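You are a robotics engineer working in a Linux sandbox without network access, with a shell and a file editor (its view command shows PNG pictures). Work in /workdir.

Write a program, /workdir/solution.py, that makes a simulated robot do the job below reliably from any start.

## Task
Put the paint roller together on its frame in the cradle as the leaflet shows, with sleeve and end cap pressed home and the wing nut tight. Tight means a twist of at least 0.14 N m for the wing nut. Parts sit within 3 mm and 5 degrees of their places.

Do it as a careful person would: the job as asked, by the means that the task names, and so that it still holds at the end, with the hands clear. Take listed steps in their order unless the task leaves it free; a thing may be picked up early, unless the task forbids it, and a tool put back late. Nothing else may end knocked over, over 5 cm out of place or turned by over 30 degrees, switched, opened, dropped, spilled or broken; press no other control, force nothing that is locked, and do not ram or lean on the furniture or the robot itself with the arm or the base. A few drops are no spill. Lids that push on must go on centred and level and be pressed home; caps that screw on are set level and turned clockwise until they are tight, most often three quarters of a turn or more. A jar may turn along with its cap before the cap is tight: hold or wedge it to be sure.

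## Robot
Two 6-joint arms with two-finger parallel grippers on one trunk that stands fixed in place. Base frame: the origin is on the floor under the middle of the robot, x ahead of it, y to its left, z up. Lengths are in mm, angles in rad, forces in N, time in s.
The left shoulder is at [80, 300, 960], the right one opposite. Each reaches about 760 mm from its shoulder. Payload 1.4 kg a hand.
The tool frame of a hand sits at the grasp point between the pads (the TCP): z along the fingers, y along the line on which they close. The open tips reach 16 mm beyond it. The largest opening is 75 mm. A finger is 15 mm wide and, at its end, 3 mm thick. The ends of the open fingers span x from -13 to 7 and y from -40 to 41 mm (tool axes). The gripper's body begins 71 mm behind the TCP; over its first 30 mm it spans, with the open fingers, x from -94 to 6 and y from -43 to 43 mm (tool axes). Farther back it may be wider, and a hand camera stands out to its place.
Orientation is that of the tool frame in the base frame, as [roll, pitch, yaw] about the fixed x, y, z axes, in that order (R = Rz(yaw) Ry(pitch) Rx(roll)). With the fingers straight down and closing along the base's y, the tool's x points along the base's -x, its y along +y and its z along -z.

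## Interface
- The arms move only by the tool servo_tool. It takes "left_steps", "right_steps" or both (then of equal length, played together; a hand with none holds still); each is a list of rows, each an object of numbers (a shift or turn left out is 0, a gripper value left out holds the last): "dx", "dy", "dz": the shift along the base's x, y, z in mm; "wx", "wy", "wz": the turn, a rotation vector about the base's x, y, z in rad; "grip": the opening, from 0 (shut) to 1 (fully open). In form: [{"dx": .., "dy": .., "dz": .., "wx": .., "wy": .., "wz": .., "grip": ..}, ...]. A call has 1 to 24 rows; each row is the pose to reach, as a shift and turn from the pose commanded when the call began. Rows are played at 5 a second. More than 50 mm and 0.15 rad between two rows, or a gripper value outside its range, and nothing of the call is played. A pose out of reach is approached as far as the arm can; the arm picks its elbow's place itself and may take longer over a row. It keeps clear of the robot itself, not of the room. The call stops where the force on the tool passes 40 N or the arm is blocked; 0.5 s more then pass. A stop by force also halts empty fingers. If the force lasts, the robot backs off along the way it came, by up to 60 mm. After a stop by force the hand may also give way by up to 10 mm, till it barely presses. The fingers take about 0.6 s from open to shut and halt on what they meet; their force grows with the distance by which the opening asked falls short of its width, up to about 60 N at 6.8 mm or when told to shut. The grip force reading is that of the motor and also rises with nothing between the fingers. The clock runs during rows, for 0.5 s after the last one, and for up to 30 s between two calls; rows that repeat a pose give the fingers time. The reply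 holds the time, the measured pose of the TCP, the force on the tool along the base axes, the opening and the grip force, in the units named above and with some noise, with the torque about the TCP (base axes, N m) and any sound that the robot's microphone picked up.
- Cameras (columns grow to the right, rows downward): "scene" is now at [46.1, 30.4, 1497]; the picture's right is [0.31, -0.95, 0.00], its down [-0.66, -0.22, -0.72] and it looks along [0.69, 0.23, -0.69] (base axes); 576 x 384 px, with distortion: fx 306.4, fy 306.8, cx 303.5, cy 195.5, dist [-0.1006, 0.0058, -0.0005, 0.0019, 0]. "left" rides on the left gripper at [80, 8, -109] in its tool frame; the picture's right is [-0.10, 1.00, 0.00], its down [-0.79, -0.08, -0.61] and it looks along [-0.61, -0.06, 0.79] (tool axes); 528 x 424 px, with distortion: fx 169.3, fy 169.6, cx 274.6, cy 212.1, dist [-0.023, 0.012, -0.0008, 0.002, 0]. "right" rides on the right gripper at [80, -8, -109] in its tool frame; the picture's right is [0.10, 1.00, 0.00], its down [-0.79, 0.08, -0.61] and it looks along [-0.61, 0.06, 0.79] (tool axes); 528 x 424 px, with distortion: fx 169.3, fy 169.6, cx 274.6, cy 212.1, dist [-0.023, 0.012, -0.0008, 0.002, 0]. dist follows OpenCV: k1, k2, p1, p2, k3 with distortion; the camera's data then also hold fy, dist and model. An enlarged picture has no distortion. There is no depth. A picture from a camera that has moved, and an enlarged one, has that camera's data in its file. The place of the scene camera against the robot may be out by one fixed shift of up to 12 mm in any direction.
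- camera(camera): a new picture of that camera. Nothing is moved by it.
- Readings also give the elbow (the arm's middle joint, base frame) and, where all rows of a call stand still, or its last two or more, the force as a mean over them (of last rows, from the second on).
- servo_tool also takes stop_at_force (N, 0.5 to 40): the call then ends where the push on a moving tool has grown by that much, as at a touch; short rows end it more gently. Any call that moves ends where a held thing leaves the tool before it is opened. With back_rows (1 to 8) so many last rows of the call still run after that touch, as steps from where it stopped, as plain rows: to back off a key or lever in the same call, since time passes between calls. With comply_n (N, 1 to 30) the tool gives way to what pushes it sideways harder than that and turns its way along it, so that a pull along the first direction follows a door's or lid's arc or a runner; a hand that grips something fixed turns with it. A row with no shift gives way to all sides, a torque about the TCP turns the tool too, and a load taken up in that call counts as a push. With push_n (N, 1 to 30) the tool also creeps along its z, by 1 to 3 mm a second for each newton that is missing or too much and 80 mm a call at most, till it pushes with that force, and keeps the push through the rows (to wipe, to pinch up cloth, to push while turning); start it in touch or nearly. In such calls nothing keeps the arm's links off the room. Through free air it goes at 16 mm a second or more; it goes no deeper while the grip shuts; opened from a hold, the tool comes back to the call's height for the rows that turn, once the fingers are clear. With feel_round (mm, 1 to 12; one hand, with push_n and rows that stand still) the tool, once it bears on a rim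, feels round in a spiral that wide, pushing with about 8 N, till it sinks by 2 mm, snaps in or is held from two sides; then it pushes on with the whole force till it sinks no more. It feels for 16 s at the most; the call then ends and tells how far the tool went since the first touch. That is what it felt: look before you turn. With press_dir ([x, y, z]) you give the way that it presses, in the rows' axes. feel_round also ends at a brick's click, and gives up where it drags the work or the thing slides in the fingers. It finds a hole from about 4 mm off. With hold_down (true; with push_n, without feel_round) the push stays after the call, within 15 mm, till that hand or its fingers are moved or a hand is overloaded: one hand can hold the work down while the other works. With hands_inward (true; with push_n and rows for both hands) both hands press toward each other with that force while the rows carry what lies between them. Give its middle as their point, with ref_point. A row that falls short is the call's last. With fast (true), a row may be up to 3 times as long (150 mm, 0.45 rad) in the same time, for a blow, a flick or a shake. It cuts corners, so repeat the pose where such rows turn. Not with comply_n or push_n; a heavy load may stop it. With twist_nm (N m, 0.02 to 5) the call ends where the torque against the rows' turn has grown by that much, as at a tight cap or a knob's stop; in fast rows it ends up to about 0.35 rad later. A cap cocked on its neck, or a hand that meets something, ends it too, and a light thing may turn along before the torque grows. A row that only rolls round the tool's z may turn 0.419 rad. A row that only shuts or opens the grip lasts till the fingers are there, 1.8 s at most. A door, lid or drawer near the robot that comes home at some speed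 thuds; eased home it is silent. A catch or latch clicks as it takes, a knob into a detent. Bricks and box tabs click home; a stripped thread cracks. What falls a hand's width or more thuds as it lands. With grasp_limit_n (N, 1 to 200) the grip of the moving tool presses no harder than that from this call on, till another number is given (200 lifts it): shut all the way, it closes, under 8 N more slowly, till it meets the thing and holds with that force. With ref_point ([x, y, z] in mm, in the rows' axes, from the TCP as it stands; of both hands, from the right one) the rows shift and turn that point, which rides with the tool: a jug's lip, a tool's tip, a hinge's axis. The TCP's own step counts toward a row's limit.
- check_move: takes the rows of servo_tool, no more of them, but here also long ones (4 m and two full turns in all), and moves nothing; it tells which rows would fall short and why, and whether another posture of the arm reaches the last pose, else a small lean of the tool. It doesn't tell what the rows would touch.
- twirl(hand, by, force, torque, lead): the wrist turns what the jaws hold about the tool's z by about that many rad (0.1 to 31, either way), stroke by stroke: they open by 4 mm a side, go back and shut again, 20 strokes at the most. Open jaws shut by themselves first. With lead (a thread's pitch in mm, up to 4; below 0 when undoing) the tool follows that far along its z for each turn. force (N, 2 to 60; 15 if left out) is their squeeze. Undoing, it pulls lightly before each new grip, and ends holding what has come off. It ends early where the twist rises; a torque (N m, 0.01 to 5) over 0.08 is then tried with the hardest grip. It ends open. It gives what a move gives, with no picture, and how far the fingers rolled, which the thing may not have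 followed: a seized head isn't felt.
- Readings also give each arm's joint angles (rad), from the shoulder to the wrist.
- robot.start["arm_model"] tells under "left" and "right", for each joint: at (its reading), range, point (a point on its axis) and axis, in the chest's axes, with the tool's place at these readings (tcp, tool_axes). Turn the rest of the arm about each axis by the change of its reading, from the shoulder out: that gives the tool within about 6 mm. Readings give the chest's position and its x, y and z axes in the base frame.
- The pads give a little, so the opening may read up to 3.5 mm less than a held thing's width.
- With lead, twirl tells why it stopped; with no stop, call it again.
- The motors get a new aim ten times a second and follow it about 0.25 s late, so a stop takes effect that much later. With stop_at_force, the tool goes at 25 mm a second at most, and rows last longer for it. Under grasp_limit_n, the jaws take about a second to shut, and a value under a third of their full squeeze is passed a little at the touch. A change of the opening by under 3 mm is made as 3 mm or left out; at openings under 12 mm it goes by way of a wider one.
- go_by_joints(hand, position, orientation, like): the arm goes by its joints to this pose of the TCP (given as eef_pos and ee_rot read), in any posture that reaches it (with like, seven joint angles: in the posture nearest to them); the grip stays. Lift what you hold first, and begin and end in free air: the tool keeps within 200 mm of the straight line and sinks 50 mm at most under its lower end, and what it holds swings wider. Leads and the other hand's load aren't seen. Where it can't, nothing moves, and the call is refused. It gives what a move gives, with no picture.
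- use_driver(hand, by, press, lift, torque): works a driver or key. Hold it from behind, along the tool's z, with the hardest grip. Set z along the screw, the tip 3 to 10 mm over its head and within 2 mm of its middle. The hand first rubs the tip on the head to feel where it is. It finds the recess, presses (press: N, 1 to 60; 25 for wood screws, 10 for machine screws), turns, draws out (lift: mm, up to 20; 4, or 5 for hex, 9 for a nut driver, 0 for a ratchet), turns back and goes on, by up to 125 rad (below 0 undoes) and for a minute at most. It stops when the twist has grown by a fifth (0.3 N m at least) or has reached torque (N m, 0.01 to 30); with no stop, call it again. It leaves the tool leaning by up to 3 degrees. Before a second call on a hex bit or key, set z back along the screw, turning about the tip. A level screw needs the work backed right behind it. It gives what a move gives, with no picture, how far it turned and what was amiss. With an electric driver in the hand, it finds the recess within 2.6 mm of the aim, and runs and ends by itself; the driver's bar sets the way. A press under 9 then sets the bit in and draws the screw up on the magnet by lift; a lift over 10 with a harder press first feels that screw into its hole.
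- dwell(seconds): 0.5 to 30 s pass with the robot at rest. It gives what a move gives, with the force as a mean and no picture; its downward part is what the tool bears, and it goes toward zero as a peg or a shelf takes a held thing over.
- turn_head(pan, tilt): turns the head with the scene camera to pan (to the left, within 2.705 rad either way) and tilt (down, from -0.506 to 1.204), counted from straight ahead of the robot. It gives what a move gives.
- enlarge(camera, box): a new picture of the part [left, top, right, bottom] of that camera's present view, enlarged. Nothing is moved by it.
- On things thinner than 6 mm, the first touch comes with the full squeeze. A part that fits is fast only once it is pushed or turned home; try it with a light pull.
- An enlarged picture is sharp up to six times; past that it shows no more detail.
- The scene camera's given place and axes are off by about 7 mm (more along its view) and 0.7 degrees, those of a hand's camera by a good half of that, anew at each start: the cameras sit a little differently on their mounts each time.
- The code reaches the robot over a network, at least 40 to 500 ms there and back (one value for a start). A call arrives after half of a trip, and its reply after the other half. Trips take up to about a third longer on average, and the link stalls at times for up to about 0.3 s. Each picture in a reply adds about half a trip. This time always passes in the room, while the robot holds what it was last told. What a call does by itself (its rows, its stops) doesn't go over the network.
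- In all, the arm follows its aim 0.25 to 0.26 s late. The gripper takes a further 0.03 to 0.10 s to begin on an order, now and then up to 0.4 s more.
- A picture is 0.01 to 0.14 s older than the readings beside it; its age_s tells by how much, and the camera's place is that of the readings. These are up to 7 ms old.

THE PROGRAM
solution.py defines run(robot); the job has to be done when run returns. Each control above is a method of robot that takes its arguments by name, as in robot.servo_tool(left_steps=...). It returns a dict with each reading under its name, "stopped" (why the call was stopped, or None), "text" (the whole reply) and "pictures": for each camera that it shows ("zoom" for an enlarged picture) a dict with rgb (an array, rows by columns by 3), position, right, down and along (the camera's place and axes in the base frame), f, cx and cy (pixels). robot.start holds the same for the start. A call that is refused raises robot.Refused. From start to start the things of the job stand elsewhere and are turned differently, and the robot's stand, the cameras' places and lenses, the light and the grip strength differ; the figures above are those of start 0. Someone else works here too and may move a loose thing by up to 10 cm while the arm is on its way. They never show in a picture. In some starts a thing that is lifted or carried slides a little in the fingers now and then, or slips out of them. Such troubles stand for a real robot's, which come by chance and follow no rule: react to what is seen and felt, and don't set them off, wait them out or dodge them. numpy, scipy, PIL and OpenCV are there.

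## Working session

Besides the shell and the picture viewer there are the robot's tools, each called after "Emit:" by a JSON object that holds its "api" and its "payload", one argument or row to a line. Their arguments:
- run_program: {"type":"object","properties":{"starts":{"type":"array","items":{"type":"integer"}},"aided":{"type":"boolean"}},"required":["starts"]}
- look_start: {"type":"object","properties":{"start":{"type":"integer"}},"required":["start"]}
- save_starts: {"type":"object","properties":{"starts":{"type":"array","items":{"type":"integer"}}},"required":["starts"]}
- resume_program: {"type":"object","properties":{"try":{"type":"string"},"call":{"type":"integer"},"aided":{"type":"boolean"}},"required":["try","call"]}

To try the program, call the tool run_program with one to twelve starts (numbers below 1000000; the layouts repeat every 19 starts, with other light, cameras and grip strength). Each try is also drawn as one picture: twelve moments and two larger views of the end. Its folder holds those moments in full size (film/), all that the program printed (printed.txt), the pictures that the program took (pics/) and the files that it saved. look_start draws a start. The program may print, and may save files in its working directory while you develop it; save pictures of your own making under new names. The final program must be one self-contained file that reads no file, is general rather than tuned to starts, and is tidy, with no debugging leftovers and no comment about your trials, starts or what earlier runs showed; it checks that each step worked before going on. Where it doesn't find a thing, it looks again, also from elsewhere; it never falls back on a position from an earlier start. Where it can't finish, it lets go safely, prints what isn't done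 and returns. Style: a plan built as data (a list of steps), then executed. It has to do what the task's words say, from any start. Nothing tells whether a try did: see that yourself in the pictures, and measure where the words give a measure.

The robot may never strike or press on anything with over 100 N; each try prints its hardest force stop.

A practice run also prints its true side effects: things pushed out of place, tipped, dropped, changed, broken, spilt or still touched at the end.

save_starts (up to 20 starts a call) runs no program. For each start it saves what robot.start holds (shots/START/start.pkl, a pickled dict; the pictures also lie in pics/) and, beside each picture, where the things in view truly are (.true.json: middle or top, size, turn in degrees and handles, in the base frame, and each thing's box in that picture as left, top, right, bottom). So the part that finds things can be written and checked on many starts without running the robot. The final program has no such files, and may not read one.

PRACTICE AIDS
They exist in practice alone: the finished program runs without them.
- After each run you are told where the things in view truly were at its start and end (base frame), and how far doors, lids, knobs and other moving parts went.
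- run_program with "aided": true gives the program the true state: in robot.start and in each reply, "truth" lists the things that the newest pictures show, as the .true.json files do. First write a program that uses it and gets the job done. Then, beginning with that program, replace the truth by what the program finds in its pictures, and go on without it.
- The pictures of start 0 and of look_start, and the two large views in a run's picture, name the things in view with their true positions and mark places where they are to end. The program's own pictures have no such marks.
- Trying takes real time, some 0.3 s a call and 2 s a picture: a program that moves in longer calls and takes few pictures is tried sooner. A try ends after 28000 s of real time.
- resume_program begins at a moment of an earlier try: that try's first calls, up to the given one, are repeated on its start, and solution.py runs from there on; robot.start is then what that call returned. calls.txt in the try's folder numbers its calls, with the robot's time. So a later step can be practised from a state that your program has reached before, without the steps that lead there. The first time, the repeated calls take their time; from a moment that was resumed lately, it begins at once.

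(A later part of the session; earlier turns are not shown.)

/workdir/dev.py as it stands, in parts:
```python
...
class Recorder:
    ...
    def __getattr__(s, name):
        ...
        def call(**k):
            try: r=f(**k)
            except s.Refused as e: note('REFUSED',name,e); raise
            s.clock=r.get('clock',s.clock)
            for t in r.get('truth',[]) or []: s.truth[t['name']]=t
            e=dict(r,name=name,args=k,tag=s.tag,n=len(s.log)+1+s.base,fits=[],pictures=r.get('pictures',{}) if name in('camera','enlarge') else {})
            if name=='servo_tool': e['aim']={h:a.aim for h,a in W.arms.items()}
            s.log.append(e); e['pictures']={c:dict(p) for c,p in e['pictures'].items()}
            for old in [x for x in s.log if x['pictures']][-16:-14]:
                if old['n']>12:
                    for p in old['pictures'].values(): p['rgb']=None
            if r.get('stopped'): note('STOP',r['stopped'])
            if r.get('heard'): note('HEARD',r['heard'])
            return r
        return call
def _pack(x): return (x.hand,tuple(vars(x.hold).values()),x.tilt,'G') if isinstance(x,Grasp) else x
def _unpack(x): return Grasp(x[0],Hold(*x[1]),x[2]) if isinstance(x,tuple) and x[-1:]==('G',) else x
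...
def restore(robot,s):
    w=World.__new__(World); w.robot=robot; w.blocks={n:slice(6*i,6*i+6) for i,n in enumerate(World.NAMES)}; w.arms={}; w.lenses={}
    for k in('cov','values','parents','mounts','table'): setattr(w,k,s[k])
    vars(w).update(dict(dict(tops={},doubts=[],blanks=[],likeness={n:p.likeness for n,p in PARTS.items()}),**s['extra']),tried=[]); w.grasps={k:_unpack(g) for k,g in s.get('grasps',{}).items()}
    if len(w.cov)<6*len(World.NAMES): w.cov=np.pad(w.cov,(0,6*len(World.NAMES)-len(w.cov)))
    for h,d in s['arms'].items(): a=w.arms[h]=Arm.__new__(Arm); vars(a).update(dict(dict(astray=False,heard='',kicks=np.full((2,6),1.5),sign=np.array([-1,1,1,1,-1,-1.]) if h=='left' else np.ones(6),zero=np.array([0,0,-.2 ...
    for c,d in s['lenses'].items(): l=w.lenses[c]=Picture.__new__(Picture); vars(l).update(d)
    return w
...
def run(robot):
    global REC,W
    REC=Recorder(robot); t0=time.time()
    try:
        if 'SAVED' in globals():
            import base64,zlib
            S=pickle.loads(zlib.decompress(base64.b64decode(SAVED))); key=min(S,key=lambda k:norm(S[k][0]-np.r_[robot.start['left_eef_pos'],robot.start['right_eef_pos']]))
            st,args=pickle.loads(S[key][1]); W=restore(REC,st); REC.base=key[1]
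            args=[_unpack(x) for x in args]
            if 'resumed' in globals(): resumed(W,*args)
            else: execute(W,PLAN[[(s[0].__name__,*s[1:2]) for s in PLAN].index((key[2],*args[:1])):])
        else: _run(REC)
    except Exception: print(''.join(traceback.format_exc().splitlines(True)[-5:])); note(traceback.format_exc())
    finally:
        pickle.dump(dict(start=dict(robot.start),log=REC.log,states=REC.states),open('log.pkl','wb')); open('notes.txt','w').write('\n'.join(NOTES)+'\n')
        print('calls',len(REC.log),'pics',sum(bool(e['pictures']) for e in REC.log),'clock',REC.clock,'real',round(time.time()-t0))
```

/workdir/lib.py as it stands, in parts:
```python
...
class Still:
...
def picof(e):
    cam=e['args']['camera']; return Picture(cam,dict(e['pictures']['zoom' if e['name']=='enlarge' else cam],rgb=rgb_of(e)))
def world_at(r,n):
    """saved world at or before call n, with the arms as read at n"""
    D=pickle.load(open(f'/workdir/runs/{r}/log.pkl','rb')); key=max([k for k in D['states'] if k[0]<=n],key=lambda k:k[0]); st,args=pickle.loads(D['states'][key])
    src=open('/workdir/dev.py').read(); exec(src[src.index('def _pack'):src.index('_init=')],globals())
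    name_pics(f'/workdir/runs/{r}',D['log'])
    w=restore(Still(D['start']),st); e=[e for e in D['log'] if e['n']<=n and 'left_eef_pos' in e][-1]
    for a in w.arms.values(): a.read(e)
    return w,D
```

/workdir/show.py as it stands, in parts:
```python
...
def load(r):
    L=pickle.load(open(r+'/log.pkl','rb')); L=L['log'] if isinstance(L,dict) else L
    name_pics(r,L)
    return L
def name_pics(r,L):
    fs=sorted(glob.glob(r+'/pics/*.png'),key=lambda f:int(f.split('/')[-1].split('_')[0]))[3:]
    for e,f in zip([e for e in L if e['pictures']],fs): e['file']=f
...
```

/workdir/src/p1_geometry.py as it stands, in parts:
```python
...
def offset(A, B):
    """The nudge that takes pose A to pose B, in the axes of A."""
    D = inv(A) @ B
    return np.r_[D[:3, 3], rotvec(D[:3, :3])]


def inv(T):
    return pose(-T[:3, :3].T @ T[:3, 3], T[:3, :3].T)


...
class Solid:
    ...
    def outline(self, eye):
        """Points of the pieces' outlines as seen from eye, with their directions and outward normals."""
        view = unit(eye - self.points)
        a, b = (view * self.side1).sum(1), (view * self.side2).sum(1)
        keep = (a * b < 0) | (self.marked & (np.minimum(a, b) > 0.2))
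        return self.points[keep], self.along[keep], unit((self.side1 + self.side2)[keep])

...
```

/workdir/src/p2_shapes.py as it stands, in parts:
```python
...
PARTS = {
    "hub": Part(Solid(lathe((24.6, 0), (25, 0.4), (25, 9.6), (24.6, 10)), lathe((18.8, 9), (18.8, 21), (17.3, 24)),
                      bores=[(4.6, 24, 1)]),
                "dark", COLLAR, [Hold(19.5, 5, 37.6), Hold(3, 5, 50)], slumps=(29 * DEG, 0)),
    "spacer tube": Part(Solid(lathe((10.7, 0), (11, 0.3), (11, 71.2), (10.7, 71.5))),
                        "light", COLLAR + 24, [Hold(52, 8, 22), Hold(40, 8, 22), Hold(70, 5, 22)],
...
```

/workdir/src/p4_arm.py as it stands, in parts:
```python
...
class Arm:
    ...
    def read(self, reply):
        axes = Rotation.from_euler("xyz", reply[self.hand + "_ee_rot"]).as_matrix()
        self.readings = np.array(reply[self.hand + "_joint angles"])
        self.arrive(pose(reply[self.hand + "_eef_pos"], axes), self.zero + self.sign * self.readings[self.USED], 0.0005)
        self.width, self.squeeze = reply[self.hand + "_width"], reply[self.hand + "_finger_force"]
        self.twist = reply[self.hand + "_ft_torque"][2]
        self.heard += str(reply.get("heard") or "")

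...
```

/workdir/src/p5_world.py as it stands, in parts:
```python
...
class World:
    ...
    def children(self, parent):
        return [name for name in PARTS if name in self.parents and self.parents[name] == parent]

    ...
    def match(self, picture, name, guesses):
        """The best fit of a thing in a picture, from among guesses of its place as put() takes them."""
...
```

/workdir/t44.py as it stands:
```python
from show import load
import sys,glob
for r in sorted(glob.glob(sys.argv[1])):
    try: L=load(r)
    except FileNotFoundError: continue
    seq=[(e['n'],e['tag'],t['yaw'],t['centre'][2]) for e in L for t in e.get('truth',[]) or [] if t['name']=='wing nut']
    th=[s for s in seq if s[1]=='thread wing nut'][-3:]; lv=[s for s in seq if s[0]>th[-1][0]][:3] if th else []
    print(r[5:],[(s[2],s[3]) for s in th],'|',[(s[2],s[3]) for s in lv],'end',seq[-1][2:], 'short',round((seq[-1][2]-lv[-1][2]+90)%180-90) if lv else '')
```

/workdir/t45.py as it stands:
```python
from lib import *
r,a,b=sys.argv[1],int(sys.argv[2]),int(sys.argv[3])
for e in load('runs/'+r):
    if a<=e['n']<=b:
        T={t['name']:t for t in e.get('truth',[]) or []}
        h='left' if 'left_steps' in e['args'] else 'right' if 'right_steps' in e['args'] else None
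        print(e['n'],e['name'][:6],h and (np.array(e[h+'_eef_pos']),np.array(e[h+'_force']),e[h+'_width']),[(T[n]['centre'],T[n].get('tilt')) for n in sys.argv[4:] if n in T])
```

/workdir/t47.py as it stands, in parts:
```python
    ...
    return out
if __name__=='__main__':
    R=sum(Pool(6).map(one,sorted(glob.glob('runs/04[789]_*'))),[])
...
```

Emit:
{"api": "run_program", "payload": {
  "starts": [77,78,79,81,82,84,85,87,88,90,91,94],
  "aided": true
}}

```text
start 77: the program ran to its end; ended at 1176 s after 670 calls; force stops 1, the hardest at 40 N; side effects: none; picture: runs/051_start77/film.png
truly, at the start (base frame, mm): roller hub middle [501.0, 89.0, 752.0], turned 46.0 degrees; spacer tube middle [515.0, 360.0, 776.0], turned 132.0 degrees; brass bush middle [498.0, -17.0, 744.0], turned 103.0 degrees; roller sleeve middle [475.0, 237.0, 768.0], turned 65.0 degrees; roller end cap middle [539.0, -135.0, 753.0], turned -18.0 degrees; wing nut middle [384.0, -145.0, 749.0], turned 72.0 degrees; paint stirring stick middle [498.0, -590.0, 912.0], turned -93.0 degrees; roller frame middle [610.0, -7.0, 846.0], turned -90.0 degrees; paint roller leaflet middle [779.0, 137.0, 873.0], turned -92.0 degrees
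truly, at the end (base frame, mm): roller hub middle [610.0, 95.0, 805.0], turned 59.0 degrees; spacer tube middle [610.0, 95.0, 853.0], turned 104.0 degrees; brass bush middle [610.0, 95.0, 920.0], turned 124.0 degrees; roller sleeve middle [610.0, 95.0, 853.0], turned 58.0 degrees; roller end cap middle [610.0, 95.0, 902.0], turned 16.0 degrees; wing nut middle [610.0, 95.0, 936.0], turned 126.0 degrees; paint stirring stick middle [498.0, -590.0, 912.0], turned -93.0 degrees
truly, parts that move: desk fan speed dial turns from 0 (shut) to 120 (open) degrees: 0 at the start, 0 to 0 on the way, 0 at the end
The roller is assembled and its wing nut is tight.
calls 670 pics 232 clock 1173.2 real 1668

start 78: the program ran to its end; ended at 1233 s after 724 calls; force stops 0; side effects: none; picture: runs/051_start78/film.png
truly, at the start (base frame, mm): roller hub middle [500.0, 86.0, 752.0], turned -103.0 degrees; spacer tube middle [629.0, 37.0, 776.0], turned 171.0 degrees; brass bush middle [440.0, -352.0, 744.0], turned -63.0 degrees; roller sleeve middle [526.0, 299.0, 768.0], turned -39.0 degrees; roller end cap middle [407.0, 116.0, 753.0], turned -95.0 degrees; wing nut middle [406.0, -122.0, 749.0], turned 159.0 degrees; roller frame middle [560.0, -107.0, 846.0], turned -90.0 degrees; desk fan speed dial middle [687.0, -592.0, 957.0], turned to 0.0 degrees (shut 0.0, open 120.0)
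truly, at the end (base frame, mm): roller hub middle [561.0, -5.0, 805.0], turned 93.0 degrees; brass bush middle [561.0, -5.0, 920.0], turned -26.0 degrees; roller sleeve middle [561.0, -5.0, 853.0], turned 54.0 degrees; roller end cap middle [561.0, -5.0, 902.0], turned -98.0 degrees; wing nut middle [560.0, -5.0, 936.0], turned 120.0 degrees; roller frame middle [560.0, -107.0, 846.0], turned -90.0 degrees; paint stirring stick middle [448.0, -690.0, 912.0], turned -93.0 degrees
truly, parts that move: desk fan speed dial turns from 0 (shut) to 120 (open) degrees: 0 at the start, 0 to 0 on the way, 0 at the end; top left paint counter drawer slides from 0 (shut) to 475 (open) mm: 0 at the start, 0 to 0 on the way, 0 at the end; second left paint counter drawer slides from 0 (shut) to 475 (open) mm: 0 at the start, 0 to 0 on the way, 0 at the end; desk fan vanes turns from 0 (shut) to 180 (open) degrees: 0 at the start, 0 to 0 on the way, 0 at the end
mount: stopped in row 7 (left hand): the held thing left the tool; the commanded pose is now the measured one
The roller is assembled and its wing nut is tight.
calls 724 pics 246 clock 1231.0 real 1848

start 79: the program ran to its end; ended at 1299 s after 709 calls; force stops 0; side effects: none; picture: runs/051_start79/film.png
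truly, at the start (base frame, mm): roller hub middle [508.0, 154.0, 752.0], turned -104.0 degrees; spacer tube middle [478.0, 230.0, 776.0], turned -55.0 degrees; brass bush middle [495.0, -22.0, 744.0], turned 39.0 degrees; roller sleeve middle [620.0, 377.0, 768.0], turned 106.0 degrees; roller end cap middle [553.0, 252.0, 753.0], turned -20.0 degrees; wing nut middle [453.0, 65.0, 749.0], turned -125.0 degrees; paint stirring stick middle [498.0, -590.0, 912.0], turned -93.0 degrees; roller frame middle [610.0, -7.0, 846.0], turned -90.0 degrees; paint roller leaflet middle [795.0, 90.0, 873.0], turned -93.0 degrees
truly, at the end (base frame, mm): roller hub middle [610.0, 95.0, 805.0], turned -140.0 degrees; spacer tube middle [610.0, 95.0, 853.0], turned -68.0 degrees; brass bush middle [610.0, 95.0, 920.0], turned 54.0 degrees; roller sleeve middle [610.0, 95.0, 853.0], turned 59.0 degrees; roller end cap middle [610.0, 95.0, 902.0], turned 14.0 degrees; wing nut middle [610.0, 95.0, 936.0], turned 125.0 degrees; paint stirring stick middle [498.0, -590.0, 912.0], turned -93.0 degrees
truly, parts that move: desk fan speed dial turns from 0 (shut) to 120 (open) degrees: 0 at the start, 0 to 0 on the way, 0 at the end
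find_top: the sleeve isn't where it was
The roller is assembled and its wing nut is tight.
calls 709 pics 246 clock 1295.6 real 1756

start 81: the program ran to its end; ended at 1410 s after 771 calls; force stops 0; side effects: none; picture: runs/051_start81/film.png
truly, at the start (base frame, mm): roller hub middle [542.0, 243.0, 752.0], turned -74.0 degrees; spacer tube middle [555.0, 123.0, 776.0], turned -132.0 degrees; brass bush middle [493.0, -376.0, 744.0], turned 124.0 degrees; roller sleeve middle [690.0, -32.0, 768.0], turned 166.0 degrees; roller end cap middle [478.0, -168.0, 753.0], turned -143.0 degrees; wing nut middle [508.0, -291.0, 749.0], turned 107.0 degrees; roller frame middle [610.0, -157.0, 846.0], turned -90.0 degrees
truly, at the end (base frame, mm): roller hub middle [610.0, -54.0, 805.0], turned -86.0 degrees; brass bush middle [610.0, -54.0, 920.0], turned 159.0 degrees; roller sleeve middle [610.0, -54.0, 853.0], turned -139.0 degrees; roller end cap middle [610.0, -54.0, 902.0], turned -129.0 degrees; wing nut middle [610.0, -55.0, 936.0], turned 115.0 degrees; roller frame middle [610.0, -157.0, 846.0], turned -90.0 degrees
truly, parts that move: desk fan speed dial turns from 0 (shut) to 120 (open) degrees: 0 at the start, 0 to 0 on the way, 0 at the end; top left paint counter drawer slides from 0 (shut) to 475 (open) mm: 0 at the start, 0 to 0 on the way, 0 at the end; second left paint counter drawer slides from 0 (shut) to 475 (open) mm: 0 at the start, 0 to 0 on the way, 0 at the end; desk fan vanes turns from 0 (shut) to 180 (open) degrees: 0 at the start, 0 to 0 on the way, 0 at the end
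mount: the hub has moved
The roller is assembled and its wing nut is tight.
calls 771 pics 251 clock 1406.6 real 1935

start 82: the program ran to its end; ended at 1187 s after 668 calls; force stops 0; side effects: none; picture: runs/051_start82/film.png
truly, at the start (base frame, mm): roller hub middle [554.0, 176.0, 752.0], turned 119.0 degrees; spacer tube middle [442.0, 204.0, 776.0], turned -82.0 degrees; brass bush middle [414.0, -190.0, 744.0], turned -79.0 degrees; roller sleeve middle [458.0, 338.0, 768.0], turned -130.0 degrees; roller end cap middle [468.0, -127.0, 753.0], turned -61.0 degrees; wing nut middle [461.0, 150.0, 749.0], turned -88.0 degrees; roller frame middle [560.0, -57.0, 846.0], turned -90.0 degrees; paint stirring stick middle [448.0, -640.0, 912.0], turned -93.0 degrees; desk fan speed dial middle [687.0, -542.0, 957.0], turned to 0.0 degrees (shut 0.0, open 120.0); top left paint counter drawer middle [576.0, -660.0, 779.0], slid to 0.0 (shut 0.0, open 475.0); paint roller leaflet middle [756.0, 76.0, 873.0], turned -97.0 degrees; desk fan middle [753.0, -518.0, 1109.0], turned -70.0 degrees
truly, at the end (base frame, mm): roller hub middle [560.0, 45.0, 805.0], turned 67.0 degrees; spacer tube middle [560.0, 45.0, 853.0], turned -80.0 degrees; brass bush middle [560.0, 45.0, 920.0], turned -48.0 degrees; roller sleeve middle [560.0, 45.0, 853.0], turned 98.0 degrees; roller end cap middle [560.0, 45.0, 902.0], turned -48.0 degrees; wing nut middle [560.0, 45.0, 936.0], turned 59.0 degrees; paint stirring stick middle [448.0, -640.0, 912.0], turned -93.0 degrees; roller frame middle [560.0, -57.0, 846.0], turned -90.0 degrees
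truly, parts that move: desk fan speed dial turns from 0 (shut) to 120 (open) degrees: 0 at the start, 0 to 0 on the way, 0 at the end; top left paint counter drawer slides from 0 (shut) to 475 (open) mm: 0 at the start, 0 to 0 on the way, 0 at the end
The roller is assembled and its wing nut is tight.
calls 668 pics 232 clock 1184.5 real 1671

start 84: the program ran to its end; ended at 1175 s after 674 calls; force stops 0; side effects: none; picture: runs/051_start84/film.png
truly, at the start (base frame, mm): roller hub middle [463.0, -86.0, 752.0], turned -180.0 degrees; spacer tube middle [491.0, 81.0, 776.0], turned 86.0 degrees; brass bush middle [384.0, -93.0, 744.0], turned -90.0 degrees; roller sleeve middle [534.0, 196.0, 768.0], turned 146.0 degrees; roller end cap middle [586.0, 91.0, 753.0], turned 119.0 degrees; wing nut middle [393.0, -30.0, 749.0], turned -129.0 degrees; roller frame middle [560.0, -107.0, 846.0], turned -90.0 degrees; desk fan speed dial middle [687.0, -592.0, 957.0], turned to 0.0 degrees (shut 0.0, open 120.0)
truly, at the end (base frame, mm): roller hub middle [560.0, -5.0, 805.0], turned -170.0 degrees; spacer tube middle [560.0, -5.0, 853.0], turned 100.0 degrees; brass bush middle [560.0, -5.0, 920.0], turned -66.0 degrees; roller sleeve middle [560.0, -5.0, 853.0], turned -125.0 degrees; roller end cap middle [560.0, -5.0, 902.0], turned 78.0 degrees; wing nut middle [560.0, -5.0, 936.0], turned 120.0 degrees; roller frame middle [560.0, -107.0, 846.0], turned -90.0 degrees; paint stirring stick middle [448.0, -690.0, 912.0], turned -93.0 degrees
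truly, parts that move: desk fan speed dial turns from 0 (shut) to 120 (open) degrees: 0 at the start, 0 to 0 on the way, 0 at the end
The roller is assembled and its wing nut is tight.
calls 674 pics 226 clock 1172.9 real 1688

start 85: the program ran to its end; ended at 1217 s after 678 calls; force stops 0; side effects: none; picture: runs/051_start85/film.png
truly, at the start (base frame, mm): roller hub middle [459.0, 145.0, 752.0], turned -13.0 degrees; spacer tube middle [456.0, 203.0, 776.0], turned 14.0 degrees; brass bush middle [436.0, -111.0, 744.0], turned -87.0 degrees; roller sleeve middle [493.0, 303.0, 768.0], turned 6.0 degrees; roller end cap middle [502.0, -79.0, 753.0], turned 72.0 degrees; wing nut middle [511.0, 27.0, 749.0], turned -76.0 degrees; paint stirring stick middle [498.0, -540.0, 912.0], turned -93.0 degrees; roller frame middle [610.0, 43.0, 846.0], turned -90.0 degrees; top left paint counter drawer middle [626.0, -560.0, 779.0], slid to 0.0 (shut 0.0, open 475.0); paint roller leaflet middle [830.0, 264.0, 873.0], turned -86.0 degrees
truly, at the end (base frame, mm): roller hub middle [610.0, 145.0, 805.0], turned -57.0 degrees; spacer tube middle [610.0, 145.0, 853.0], turned 10.0 degrees; brass bush middle [610.0, 145.0, 920.0], turned -50.0 degrees; roller sleeve middle [610.0, 145.0, 853.0], turned 163.0 degrees; roller end cap middle [610.0, 145.0, 902.0], turned 94.0 degrees; wing nut middle [610.0, 145.0, 936.0], turned 131.0 degrees; paint stirring stick middle [498.0, -540.0, 912.0], turned -93.0 degrees
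truly, parts that move: top left paint counter drawer slides from 0 (shut) to 475 (open) mm: 0 at the start, 0 to 0 on the way, 0 at the end; desk fan speed dial turns from 0 (shut) to 120 (open) degrees: 0 at the start, 0 to 0 on the way, 0 at the end
mount: the wing nut has moved
mount: stopped in row 6 (left hand): the held thing left the tool; the commanded pose is now the measured one
The roller is assembled and its wing nut is tight.
calls 678 pics 247 clock 1214.2 real 1753

start 87: the program ran to its end; ended at 1192 s after 788 calls; force stops 0; side effects: none; picture: runs/051_start87/film.png
truly, at the start (base frame, mm): roller hub middle [445.0, 103.0, 752.0], turned -52.0 degrees; spacer tube middle [577.0, 375.0, 776.0], turned -83.0 degrees; brass bush middle [524.0, 163.0, 744.0], turned 123.0 degrees; roller sleeve middle [552.0, 260.0, 768.0], turned -21.0 degrees; roller end cap middle [439.0, -41.0, 753.0], turned 114.0 degrees; wing nut middle [529.0, -67.0, 749.0], turned -1.0 degrees; paint stirring stick middle [498.0, -590.0, 912.0], turned -93.0 degrees; roller frame middle [610.0, -7.0, 846.0], turned -90.0 degrees
truly, at the end (base frame, mm): roller hub middle [610.0, 95.0, 805.0], turned -42.0 degrees; spacer tube middle [610.0, 95.0, 853.0], turned -100.0 degrees; brass bush middle [610.0, 95.0, 920.0], turned 124.0 degrees; roller sleeve middle [610.0, 95.0, 853.0], turned 149.0 degrees; roller end cap middle [610.0, 95.0, 902.0], turned 130.0 degrees; wing nut middle [610.0, 95.0, 936.0], turned 122.0 degrees; paint stirring stick middle [498.0, -590.0, 912.0], turned -93.0 degrees
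truly, parts that move: desk fan speed dial turns from 0 (shut) to 120 (open) degrees: 0 at the start, 0 to 0 on the way, 0 at the end; desk fan vanes turns from 0 (shut) to 180 (open) degrees: 0 at the start, 0 to 0 on the way, 0 at the end
find_top: stopped in row 5 (left hand): the held thing left the tool; the commanded pose is now the measured one
The roller is assembled and its wing nut is tight.
calls 788 pics 262 clock 1190.7 real 1813

start 88: the program ran to its end; ended at 1242 s after 715 calls; force stops 0; side effects: none; picture: runs/051_start88/film.png
truly, at the start (base frame, mm): roller hub middle [543.0, 191.0, 752.0], turned 159.0 degrees; spacer tube middle [405.0, -122.0, 776.0], turned -15.0 degrees; brass bush middle [584.0, 55.0, 744.0], turned -179.0 degrees; roller sleeve middle [347.0, 230.0, 768.0], turned 1.0 degrees; roller end cap middle [379.0, 57.0, 753.0], turned -82.0 degrees; wing nut middle [358.0, 136.0, 749.0], turned 97.0 degrees; roller frame middle [510.0, -7.0, 846.0], turned -90.0 degrees; paint stirring stick middle [398.0, -590.0, 912.0], turned -93.0 degrees; paint roller leaflet middle [737.0, 64.0, 873.0], turned -83.0 degrees; desk fan speed dial middle [637.0, -492.0, 957.0], turned to 0.0 degrees (shut 0.0, open 120.0); top left paint counter drawer middle [526.0, -610.0, 779.0], slid to 0.0 (shut 0.0, open 475.0)
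truly, at the end (base frame, mm): roller hub middle [510.0, 96.0, 805.0], turned 174.0 degrees; spacer tube middle [510.0, 96.0, 853.0], turned -4.0 degrees; brass bush middle [510.0, 96.0, 921.0], turned 163.0 degrees; roller sleeve middle [510.0, 96.0, 853.0], turned 118.0 degrees; roller end cap middle [510.0, 96.0, 903.0], turned -55.0 degrees; wing nut middle [510.0, 95.0, 936.0], turned 65.0 degrees; paint stirring stick middle [398.0, -590.0, 912.0], turned -93.0 degrees; roller frame middle [510.0, -7.0, 846.0], turned -90.0 degrees
truly, parts that move: desk fan speed dial turns from 0 (shut) to 120 (open) degrees: 0 at the start, 0 to 0 on the way, 0 at the end; top left paint counter drawer slides from 0 (shut) to 475 (open) mm: 0 at the start, 0 to 0 on the way, 0 at the end; desk fan vanes turns from 0 (shut) to 180 (open) degrees: 0 at the start, 0 to 0 on the way, 0 at the end
The roller is assembled and its wing nut is tight.
calls 715 pics 242 clock 1239.0 real 1759

start 90: the program ran to its end; ended at 1330 s after 709 calls; force stops 0; side effects: none; picture: runs/051_start90/film.png
truly, at the start (base frame, mm): roller hub middle [389.0, 49.0, 752.0], turned 48.0 degrees; spacer tube middle [642.0, -48.0, 776.0], turned -101.0 degrees; brass bush middle [438.0, -251.0, 744.0], turned -134.0 degrees; roller sleeve middle [611.0, 156.0, 768.0], turned 36.0 degrees; roller end cap middle [494.0, 254.0, 753.0], turned -12.0 degrees; wing nut middle [508.0, 24.0, 749.0], turned 96.0 degrees; roller frame middle [560.0, -57.0, 846.0], turned -90.0 degrees; desk fan speed dial middle [687.0, -542.0, 957.0], turned to 0.0 degrees (shut 0.0, open 120.0); top left paint counter drawer middle [576.0, -660.0, 779.0], slid to 0.0 (shut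 0.0, open 475.0); desk fan middle [753.0, -518.0, 1109.0], turned -70.0 degrees
truly, at the end (base frame, mm): roller hub middle [560.0, 45.0, 805.0], turned 37.0 degrees; spacer tube middle [560.0, 45.0, 853.0], turned -57.0 degrees; brass bush middle [560.0, 45.0, 920.0], turned -106.0 degrees; roller sleeve middle [560.0, 45.0, 853.0], turned -123.0 degrees; roller end cap middle [560.0, 45.0, 902.0], turned -56.0 degrees; wing nut middle [560.0, 45.0, 936.0], turned 64.0 degrees; paint stirring stick middle [448.0, -640.0, 912.0], turned -93.0 degrees; roller frame middle [560.0, -57.0, 846.0], turned -90.0 degrees
truly, parts that move: desk fan speed dial turns from 0 (shut) to 120 (open) degrees: 0 at the start, 0 to 0 on the way, 0 at the end; top left paint counter drawer slides from 0 (shut) to 475 (open) mm: 0 at the start, 0 to 0 on the way, 0 at the end
mount: the hub isn't where it was
The roller is assembled and its wing nut is tight.
calls 709 pics 254 clock 1327.2 real 1899

start 91: the program ran to its end; ended at 1362 s after 863 calls; force stops 0; side effects: none; picture: runs/051_start91/film.png
truly, at the start (base frame, mm): roller hub middle [504.0, 219.0, 752.0], turned -134.0 degrees; spacer tube middle [500.0, -2.0, 776.0], turned 77.0 degrees; brass bush middle [491.0, -214.0, 744.0], turned -156.0 degrees; roller sleeve middle [505.0, 100.0, 768.0], turned 154.0 degrees; roller end cap middle [484.0, -127.0, 753.0], turned 61.0 degrees; wing nut middle [515.0, -57.0, 749.0], turned -169.0 degrees; roller frame middle [610.0, -157.0, 846.0], turned -90.0 degrees; paint stirring stick middle [498.0, -740.0, 912.0], turned -93.0 degrees
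truly, at the end (base frame, mm): roller hub middle [610.0, -55.0, 805.0], turned -160.0 degrees; spacer tube middle [610.0, -55.0, 853.0], turned 61.0 degrees; brass bush middle [610.0, -55.0, 920.0], turned -142.0 degrees; roller sleeve middle [610.0, -55.0, 853.0], turned -137.0 degrees; roller end cap middle [610.0, -55.0, 902.0], turned 80.0 degrees; wing nut middle [610.0, -55.0, 936.0], turned 110.0 degrees; roller frame middle [610.0, -157.0, 846.0], turned -90.0 degrees
mount: the sleeve doesn't go on
The roller is assembled and its wing nut is tight.
calls 863 pics 294 clock 1359.9 real 2083

start 94: the program ran to its end; ended at 1345 s after 814 calls; force stops 0; side effects: none; picture: runs/051_start94/film.png
truly, at the start (base frame, mm): roller hub middle [421.0, 61.0, 752.0], turned -132.0 degrees; spacer tube middle [695.0, 302.0, 776.0], turned 4.0 degrees; brass bush middle [372.0, 150.0, 744.0], turned -66.0 degrees; roller sleeve middle [517.0, 163.0, 768.0], turned 171.0 degrees; roller end cap middle [402.0, -225.0, 753.0], turned 148.0 degrees; wing nut middle [478.0, -47.0, 749.0], turned 45.0 degrees; roller frame middle [560.0, -107.0, 846.0], turned -90.0 degrees; paint stirring stick middle [448.0, -690.0, 912.0], turned -93.0 degrees; desk fan speed dial middle [687.0, -592.0, 957.0], turned to 0.0 degrees (shut 0.0, open 120.0)
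truly, at the end (base frame, mm): roller hub middle [560.0, -4.0, 805.0], turned -155.0 degrees; brass bush middle [560.0, -4.0, 920.0], turned -96.0 degrees; roller sleeve middle [560.0, -4.0, 853.0], turned 118.0 degrees; roller end cap middle [560.0, -4.0, 902.0], turned 158.0 degrees; wing nut middle [560.0, -5.0, 936.0], turned 120.0 degrees; roller frame middle [560.0, -107.0, 846.0], turned -90.0 degrees; paint stirring stick middle [448.0, -690.0, 912.0], turned -93.0 degrees
truly, parts that move: desk fan speed dial turns from 0 (shut) to 120 (open) degrees: 0 at the start, 0 to 0 on the way, 0 at the end
find_top: the sleeve isn't where it was
The roller is assembled and its wing nut is tight.
calls 814 pics 265 clock 1343.0 real 1794
```

```bash
cd /workdir; python3 t44.py 'runs/051_*' | awk '{print $1, $(NF-4), $(NF-3), $(NF-2), $(NF-1), $NF}'; for r in runs/051_*; do echo $r $(grep -c "HEARD snap" $r/notes.txt) $(grep -h PROUD $r/notes.txt | awk '{print $4, $NF}') $(grep HEARD $r/notes.txt | grep -v snap | cut -d' ' -f1,4-); done; grep -B6 -A6 STOP runs/051_start77/notes.txt | cut -c1-220; sed -n '/thread (sleeve)/,/press (sleeve/p' runs/051_start91/notes.txt | cut -c1-160
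```

```text
051_start77 end (126.0, 936.0) short 0
051_start78 end (120.0, 936.0) short -1
051_start79 end (125.0, 936.0) short 0
051_start81 end (115.0, 936.0) short -1
051_start82 end (59.0, 936.0) short -1
051_start84 end (120.0, 936.0) short 0
051_start85 end (131.0, 936.0) short 0
051_start87 end (122.0, 936.0) short 0
051_start88 end (65.0, 936.0) short 0
051_start90 end (64.0, 936.0) short -1
051_start91 end (110.0, 936.0) short 0
051_start94 end (120.0, 936.0) short 0
runs/051_start77 2 1.56 0
runs/051_start78 2 1.55 0 [45 thud
runs/051_start79 2 0.24 180
runs/051_start81 2 1.62 0
runs/051_start82 2 0.07 180
runs/051_start84 2 0.21 180
runs/051_start85 2 1.24 0
runs/051_start87 2 0.13 180
runs/051_start88 2 1.43 0
runs/051_start90 2 1.56 0
runs/051_start91 2 0.23 180
runs/051_start94 2 0.16 180
[343 t564]     measure = 15.15
[343 t564] > press (end cap,24)
[348 t568]    at [  0.27  -0.17 163.83] lean [-1.81  0.9 ] w 36.00
[351 t572]    at [  0.27  -0.17 163.79] lean [-1.78  0.91] w 24.10
[355 t576]    at [  0.27  -0.18 163.79] lean [-1.74  0.92] w 24.10
[359 t581]     measure = 14.39
[361 t586] STOP stopped in row 4 (left hand): the force on the tool passed its limit at 40 N (the readings are from after the stop); the commanded pose is now the measured one
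[361 t586] HEARD snap
[363 t586]     measure = 0.46
[368 t591]     measure = 0.53
[368 t591] > mount (bush)
[368 t591] > survey ()
[372 t603]     choose = (l/10/44,T[494. -11. 740.],None)
[273 t443] > thread (sleeve)
[279 t454]   unseen sleeve right
[279 t454]    at [ -1.08   1.55 218.19] lean [ 0.87 -1.23] w 54.70
[282 t459]   unseen sleeve right
[282 t459]    at [ 0.34 -0.8  90.67] lean [-0.07 -0.07] w 54.70
[293 t471]    at [ 0.16  0.04 82.22] lean [ 0.08 -0.24] w 54.70
[296 t474]    at [ 0.41 -0.2  82.26] lean [ 0.33 -0.52] w 54.70
[299 t477]    at [-2.09  1.24 97.15] lean [ 1.48 -1.11] w 54.70
[302 t480]    at [ 0.37  2.13 89.16] lean [ 0.57 -0.51] w 54.70
[312 t491]   unseen sleeve right
[312 t491]    at [ 2.03 -1.8  84.9 ] lean [0.28 0.76] w 54.70
[322 t501]    at [ 0.45  0.43 84.19] lean [ 1.27 -0.44] w 54.70
[324 t505]   unseen stack left
[325 t505]    at [ 0.51 -0.14 80.81] lean [ 1.75 -0.76] w 54.70
[328 t507]    at [-1.96  1.1  96.88] lean [ 2.83 -1.38] w 54.70
[331 t510]    at [ 1.3   3.31 91.52] lean [ 0.33 -0.34] w 54.70
[341 t520]   unseen sleeve right
[341 t520]    at [ 1.46 -1.27 83.98] lean [0.24 0.92] w 54.70
[351 t531]    at [ 0.5   0.16 84.23] lean [ 1.28 -0.15] w 54.70
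[354 t534]    at [ 0.43 -0.17 81.61] lean [ 1.36 -0.39] w 54.70
[357 t537]    at [-0.98  0.35 98.73] lean [ 2.35 -0.86] w 54.70
[360 t540]    at [ 0.47  2.   90.  ] lean [ 0.23 -0.21] w 54.70
[370 t550]    at [ 0.52 -0.46 81.37] lean [ 0.58 -0.01] w 54.70
[373 t554]    at [ 0.64 -0.29 81.33] lean [ 0.53 -0.05] w 54.70
[376 t556]    at [-1.34  0.55 98.63] lean [ 1.55 -0.58] w 54.70
[379 t559]    at [-0.23  2.41 87.97] lean [ 0.5  -0.49] w 54.70
[390 t570]    at [ 0.3  -0.23 80.89] lean [0.93 0.05] w 54.70
[393 t574]    at [ 0.61 -0.12 80.36] lean [0.93 0.02] w 54.70
[396 t576]    at [-1.27  0.51 97.7 ] lean [ 1.85 -0.7 ] w 54.70
[396 t576] TROUBLE the sleeve doesn't go on
[396 t576] > recover ()
[398 t582] > put_back (sleeve)
[399 t582] > set_down (sleeve,T[412. 132. 768.])
[410 t609] > mount (sleeve)
[410 t609] > survey ()
[412 t609]     choose = (l/60/92,T[400. 135. 768.],None)
[412 t609] > pick (sleeve,l/60/92,T[400. 135. 768.])
[429 t633]    held [-0.57  0.14  0.    0.13 -0.57  0.43] w 54.70
[429 t633] > thread (sleeve)
[436 t646]    at [ -1.53  -2.34 223.24] lean [ 0.2  -0.03] w 54.70
[439 t650]    at [-2.05  2.26 83.33] lean [ 1.01 -0.55] w 54.70
[445 t656]    at [ 0.63  1.79 80.74] lean [ 0.62 -0.72] w 54.70
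[451 t662]    at [-0.3   0.08 81.36] lean [ 0.65 -0.39] w 54.70
[454 t666]    at [-0.51  0.22 72.49] lean [ 0.81 -0.16] w 54.70
[454 t666]     thread = (left,right)
[454 t666] > leave (sleeve)
[458 t670]     measure = 9.68
[458 t670] > press (sleeve,42)
```

```bash
cd /workdir; cat t37.py; python3 t45.py 051_start91 283 300 'roller sleeve' 'roller hub' 'spacer tube' | cut -c1-220; sed -n '/> mount (sleeve/,/thread (sleeve)/p' runs/051_start91/notes.txt | head -20 | cut -c1-160; python3 show.py runs/051_start91 '292-296,321-325,452-454' v/m1.png 4 0.8
```

```text
from lib import *
D=pickle.load(open(f'runs/{sys.argv[1]}/log.pkl','rb')); a,b=int(sys.argv[2]),int(sys.argv[3]); h=sys.argv[4]
for e in D['log']:
    if a<=e['n']<=b and h+'_eef_pos' in e:
        R=Rotation.from_euler('xyz',e[h+'_ee_rot']).as_matrix(); t=[x for x in e.get('truth',[]) or [] if x['name']=='wing nut']
        print(e['n'],e['name'][:6],len(e['args'].get(h+'_steps',[])),np.array(e[h+'_eef_pos']),'yaw %.1f'%(np.arctan2(-R[0,1],R[1,1])/DEG),'F',np.array(e[h+'_force']),'T',np.array(e[h+'_ft_torque']),'w',e[h+'_width'],e[h+'_finger_force'],t and t[0].get('yaw'))
    elif a<=e['n']<=b: t=[x for x in e.get('truth',[]) or [] if x['name']=='wing nut']; print(e['n'],e['name'],t and t[0].get('yaw'))
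283 servo_ (array([595.5, -56.1, 904.8]), array([-2.1,  0.5,  2.1]), 54.7) [([611.0, -56.0, 866.0], 2), ([611.0, -56.0, 805.0], 0), ([610.0, -56.0, 853.0], 0)]
284 servo_ (array([595.7, -55.9, 904.5]), array([-1.7,  0.8,  1.8]), 54.7) [([611.0, -56.0, 866.0], 2), ([611.0, -56.0, 805.0], 0), ([610.0, -56.0, 853.0], 0)]
285 servo_ (array([595.9, -56.2, 904.3]), array([-1.5,  1.2,  1.8]), 54.7) [([611.0, -56.0, 866.0], 2), ([611.0, -56.0, 805.0], 0), ([610.0, -56.0, 853.0], 0)]
286 servo_ (array([595.8, -56.4, 904.1]), array([-0.9,  1.9,  0.8]), 54.7) [([611.0, -56.0, 866.0], 2), ([611.0, -56.0, 805.0], 0), ([610.0, -56.0, 853.0], 0)]
287 servo_ (array([595.6, -56.9, 903.8]), array([-1.6,  1. ,  1.7]), 54.7) [([611.0, -56.0, 865.0], 2), ([611.0, -56.0, 805.0], 0), ([610.0, -56.0, 853.0], 0)]
288 servo_ (array([595.8, -56.8, 900.4]), array([-1. ,  0.1,  0.5]), 54.7) [([611.0, -56.0, 862.0], 0), ([611.0, -56.0, 805.0], 0), ([610.0, -56.0, 853.0], 0)]
289 go_by_ None [([611.0, -56.0, 862.0], 0), ([611.0, -56.0, 805.0], 0), ([610.0, -56.0, 853.0], 0)]
290 servo_ (array([596. , -56.5, 900.3]), array([-1.5,  0.1,  0.4]), 54.7) [([611.0, -56.0, 862.0], 0), ([611.0, -56.0, 805.0], 0), ([610.0, -56.0, 853.0], 0)]
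291 servo_ (array([596.1, -56.3, 900.4]), array([-0.3,  1. ,  0.6]), 54.7) [([611.0, -56.0, 862.0], 0), ([611.0, -56.0, 805.0], 0), ([610.0, -56.0, 853.0], 0)]
292 enlarg None [([611.0, -56.0, 862.0], 0), ([611.0, -56.0, 805.0], 0), ([610.0, -56.0, 853.0], 0)]
293 enlarg None [([611.0, -56.0, 862.0], 0), ([611.0, -56.0, 805.0], 0), ([610.0, -56.0, 853.0], 0)]
294 servo_ (array([596.3, -56.4, 897.7]), array([-4.4,  3. ,  4.4]), 54.7) [([611.0, -56.0, 862.0], 1), ([611.0, -56.0, 805.0], 0), ([610.0, -56.0, 853.0], 0)]
295 enlarg None [([611.0, -56.0, 862.0], 1), ([611.0, -56.0, 805.0], 0), ([610.0, -56.0, 853.0], 0)]
296 enlarg None [([611.0, -56.0, 862.0], 1), ([611.0, -56.0, 805.0], 0), ([610.0, -56.0, 853.0], 0)]
297 servo_ (array([595.2, -56.3, 916.4]), array([-0.4,  0.2, -1.2]), 54.7) [([609.0, -55.0, 876.0], 2), ([610.0, -55.0, 805.0], 0), ([610.0, -55.0, 853.0], 0)]
298 enlarg None [([609.0, -55.0, 876.0], 2), ([610.0, -55.0, 805.0], 0), ([610.0, -55.0, 853.0], 0)]
299 enlarg None [([609.0, -55.0, 876.0], 2), ([610.0, -55.0, 805.0], 0), ([610.0, -55.0, 853.0], 0)]
300 servo_ (array([595.6, -55.7, 905.8]), array([0.7, 0.6, 1.3]), 54.7) [([611.0, -54.0, 868.0], 1), ([610.0, -55.0, 805.0], 0), ([610.0, -55.0, 853.0], 0)]
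[227 t369] > mount (sleeve)
[227 t369] > survey ()
[230 t372]     choose = (l/60/132,T[459. 135. 840.],T[412. 132. 768.])
[230 t372] > pick (sleeve,l/60/132,T[459. 135. 840.])
[244 t398]    held [-0.07  0.05  0.86  0.31  1.16  0.53] w 55.40
[244 t398] > set_down (sleeve,T[412. 132. 768.])
[255 t418] > survey ()
[258 t422]     choose = (l/60/80,T[407. 135. 768.],None)
[258 t422] > pick (sleeve,l/60/80,T[407. 135. 768.])
[273 t443]    held [ 1.1   0.04  0.03  0.1   0.59 -0.14] w 54.70
[273 t443] > thread (sleeve)
[410 t609] > mount (sleeve)
[410 t609] > survey ()
[412 t609]     choose = (l/60/92,T[400. 135. 768.],None)
[412 t609] > pick (sleeve,l/60/92,T[400. 135. 768.])
[429 t633]    held [-0.57  0.14  0.    0.13 -0.57  0.43] w 54.70
[429 t633] > thread (sleeve)
```

View /workdir/v/m1.png

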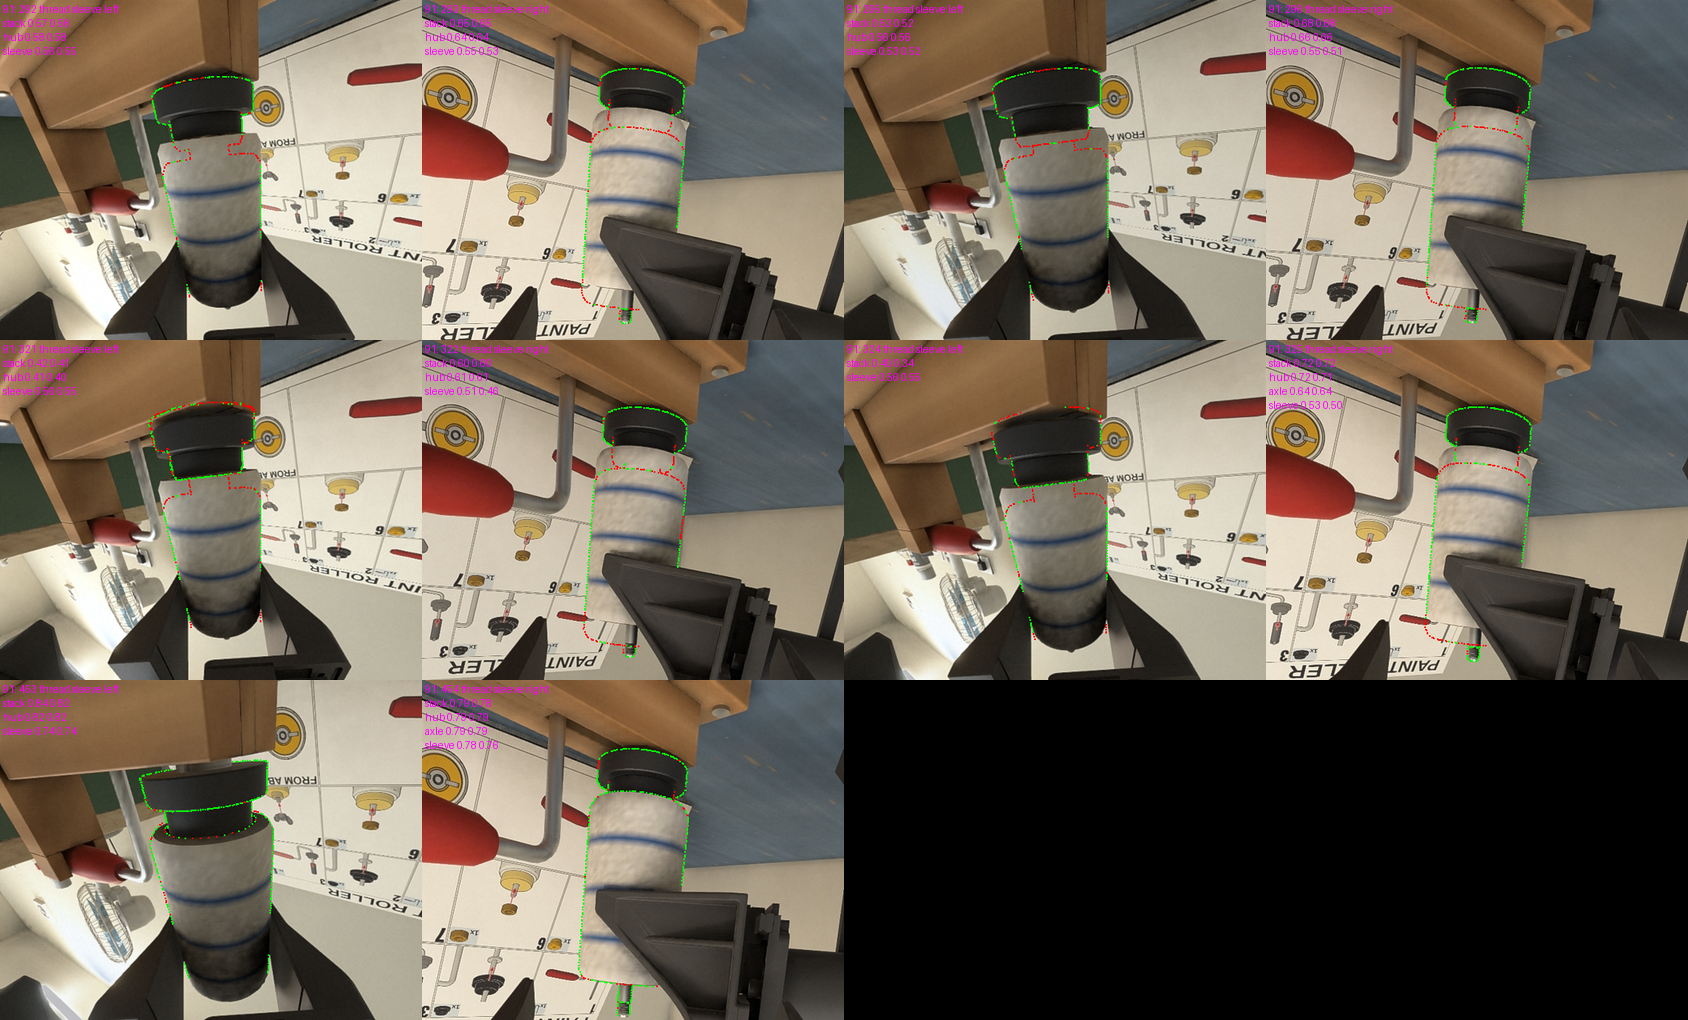

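```bash
cd /workdir; cat > t50.py <<'E'
from lib import *
import glob
from multiprocessing import Pool
def one(r):
    D=pickle.load(open(f'runs/{r}/log.pkl','rb')); name_pics(f'runs/{r}',D['log']); out=[]
    src=open('/workdir/dev.py').read(); exec(src[src.index('def _pack'):src.index('_init=')],globals())
    last=None
    for e in D['log']:
        if 'left_eef_pos' in e: last=e
        if not e['pictures'] or e['tag'].split()[:1] not in (['thread'],['set_down'],['try_cap']): continue
        key=max([k for k in D['states'] if k[0]<e['n']],key=lambda k:k[0]); st,_=pickle.loads(D['states'][key]); w=restore(Still(D['start']),st)
        cam=e['args']['camera']; held=w.children(cam)
        if not held: continue
        n=held[0]; f=[f for f in e['fits'] if f['name']==n]
        if not f or last[cam+'_width']>PARTS[n].width+4: continue
        for a in w.arms.values(): a.read(last)
        P=picof(e); w.values[n]=w.values[cam+' camera']@f[-1]['T']; about=inv(w.values[n])[:3,3]; T0=w.values[n]
        t0=time.time(); g=w.match(P,n,[(cam,T0,[7,1,7,.06,.25,.06],about)])
        if g is None: continue
        out.append((n,r[-2:],e['n'],round(float(f[-1]['merit']),2),round(float(g.merit),2),offset(f[-1]['T'],g.outline.T).round(1),time.time()-t0))
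    return out
if __name__=='__main__':
    R=sum(Pool(2).map(one,[r[5:] for r in sorted(glob.glob('runs/051_*'))]),[])
    for n in PARTS:
        g=[x for x in R if x[0]==n]; print(n,len(g),'merit',np.percentile([x[3] for x in g],[0,5,50]),'gain',np.percentile([x[4]-x[3] for x in g],[5,50,95,100]),'t',np.mean([x[6] for x in g]))
        for x in sorted(g,key=lambda x:x[3]-x[4])[:(25 if n=='sleeve' else 4)]: print('    ',*x[1:6])
E
time OMP_NUM_THREADS=1 timeout 570 python3 t50.py
```

```text
hub 64 merit [0.83 0.84 0.92] gain [0.   0.01 0.06 0.07] t 0.2484922707080841
     88 83 0.88 0.95 [ 1.1 -0.1 -0.2  0.   0.  -0. ]
     87 46 0.86 0.92 [ 0.6 -0.  -0.2  0.   0.   0. ]
     79 47 0.88 0.94 [ 0.8 -0.1 -0.2  0.   0.   0. ]
     85 47 0.9 0.96 [ 0.7 -0.1 -0.2  0.   0.   0. ]
spacer tube 65 merit [0.74 0.78 0.87] gain [-0.02  0.    0.05  0.09] t 0.20212717056274415
     87 104 0.74 0.83 [ 1.5 -0.2 -0.2 -0.  -0.1  0. ]
     90 147 0.82 0.88 [ 0.3 -0.  -0.1  0.   0.   0. ]
     90 106 0.88 0.94 [-0.3 -0.   0.2 -0.  -0.  -0. ]
     90 144 0.81 0.86 [ 0.3 -0.  -0.2  0.   0.   0. ]
sleeve 102 merit [0.48 0.5  0.73] gain [-0.05  0.02  0.27  0.3 ] t 0.2480326259837431
     91 295 0.52 0.82 [ -2.1   0.1 -10.6   0.    0.    0. ]
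     91 353 0.5 0.78 [-0.5  0.  -9.9  0.   0.  -0. ]
     91 292 0.55 0.83 [ -1.6   0.1 -10.5   0.    0.    0. ]
     91 311 0.54 0.82 [ -1.8   0.1 -10.9   0.    0.    0. ]
     91 350 0.53 0.8 [ -0.8   0.1 -10.    0.    0.    0. ]
     91 372 0.49 0.76 [-1.5  0.  -9.   0.   0.   0. ]
     91 392 0.51 0.77 [-0.9  0.1 -7.8  0.   0.  -0. ]
     81 142 0.57 0.82 [ -0.8  -0.1 -18.7  -0.    0.   -0. ]
     91 340 0.51 0.76 [ -1.5   0.1 -10.3   0.    0.    0. ]
     91 301 0.57 0.81 [ -0.9   0.1 -10.2   0.    0.    0. ]
     91 369 0.52 0.75 [-0.3  0.1 -8.7  0.   0.  -0. ]
     91 375 0.48 0.71 [-0.6  0.1 -8.   0.   0.  -0. ]
     91 404 0.54 0.77 [ 0.1 -0.  -7.2  0.   0.  -0. ]
     91 321 0.55 0.77 [ -1.4   0.1 -10.6   0.    0.    0. ]
     91 324 0.55 0.77 [ -1.1   0.1 -10.5   0.    0.    0. ]
     91 356 0.49 0.71 [-0.3 -0.  -8.8 -0.   0.  -0. ]
     91 359 0.53 0.75 [-0.3  0.  -9.2  0.   0.   0. ]
     91 378 0.52 0.74 [-0.7  0.1 -8.2  0.   0.  -0. ]
     91 389 0.53 0.75 [-0.2  0.1 -8.3  0.   0.  -0. ]
     91 395 0.5 0.71 [-0.5  0.1 -7.1  0.   0.  -0. ]
     91 330 0.57 0.77 [-0.6  0.2 -9.8  0.   0.   0. ]
     91 281 0.51 0.71 [  2.5  -0.1 -11.9  -0.   -0.    0. ]
     91 298 0.61 0.77 [ -0.9  -0.  -10.7   0.    0.    0. ]
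     91 278 0.49 0.64 [ 1.6 -0.2 -5.6 -0.   0.1  0. ]
     91 327 0.58 0.72 [ -0.3   0.  -10.7  -0.   -0.    0. ]
end cap 122 merit [0.49 0.78 0.86] gain [-0.03  0.    0.05  0.36] t 0.2449949432591923
     87 209 0.49 0.85 [-0.6  0.2 -0.1  0.   0.  -0. ]
     87 397 0.69 0.93 [ 1.6 -0.1  0.4  0.  -0.  -0. ]
     84 213 0.72 0.94 [-0.6 -0.2  0.2 -0.  -0.   0. ]
     84 174 0.73 0.88 [ 0.4 -0.  -0.2  0.   0.   0. ]
bush 69 merit [0.58 0.85 0.92] gain [-0.01  0.01  0.06  0.37] t 0.2011559942494268
     79 414 0.58 0.95 [ 0.  -0.  -0.1 -0.  -0.  -0. ]
     87 485 0.77 0.87 [ 3.  -0.2 -0.7  0.  -0.  -0. ]
     81 446 0.92 0.98 [ 1.3  0.1 -0.3 -0.   0.  -0. ]
     84 405 0.92 0.98 [ 1.8 -0.2 -0.5 -0.  -0.  -0. ]
wing nut 86 merit [0.61 0.69 0.78] gain [-0.05  0.    0.07  0.18] t 0.2274378039116083
     87 558 0.64 0.82 [ 2.  -0.2 -0.2 -0.  -0.  -0. ]
     78 461 0.61 0.74 [ 1.2 -0.1  0.6 -0.  -0.   0. ]
     78 464 0.68 0.81 [ 0.2 -0.   0.   0.  -0.  -0. ]
     84 450 0.72 0.83 [ 0.3  0.1  0.1  0.  -0.  -0. ]
real	1m8.513s
user	2m1.836s
sys	0m2.527s
```

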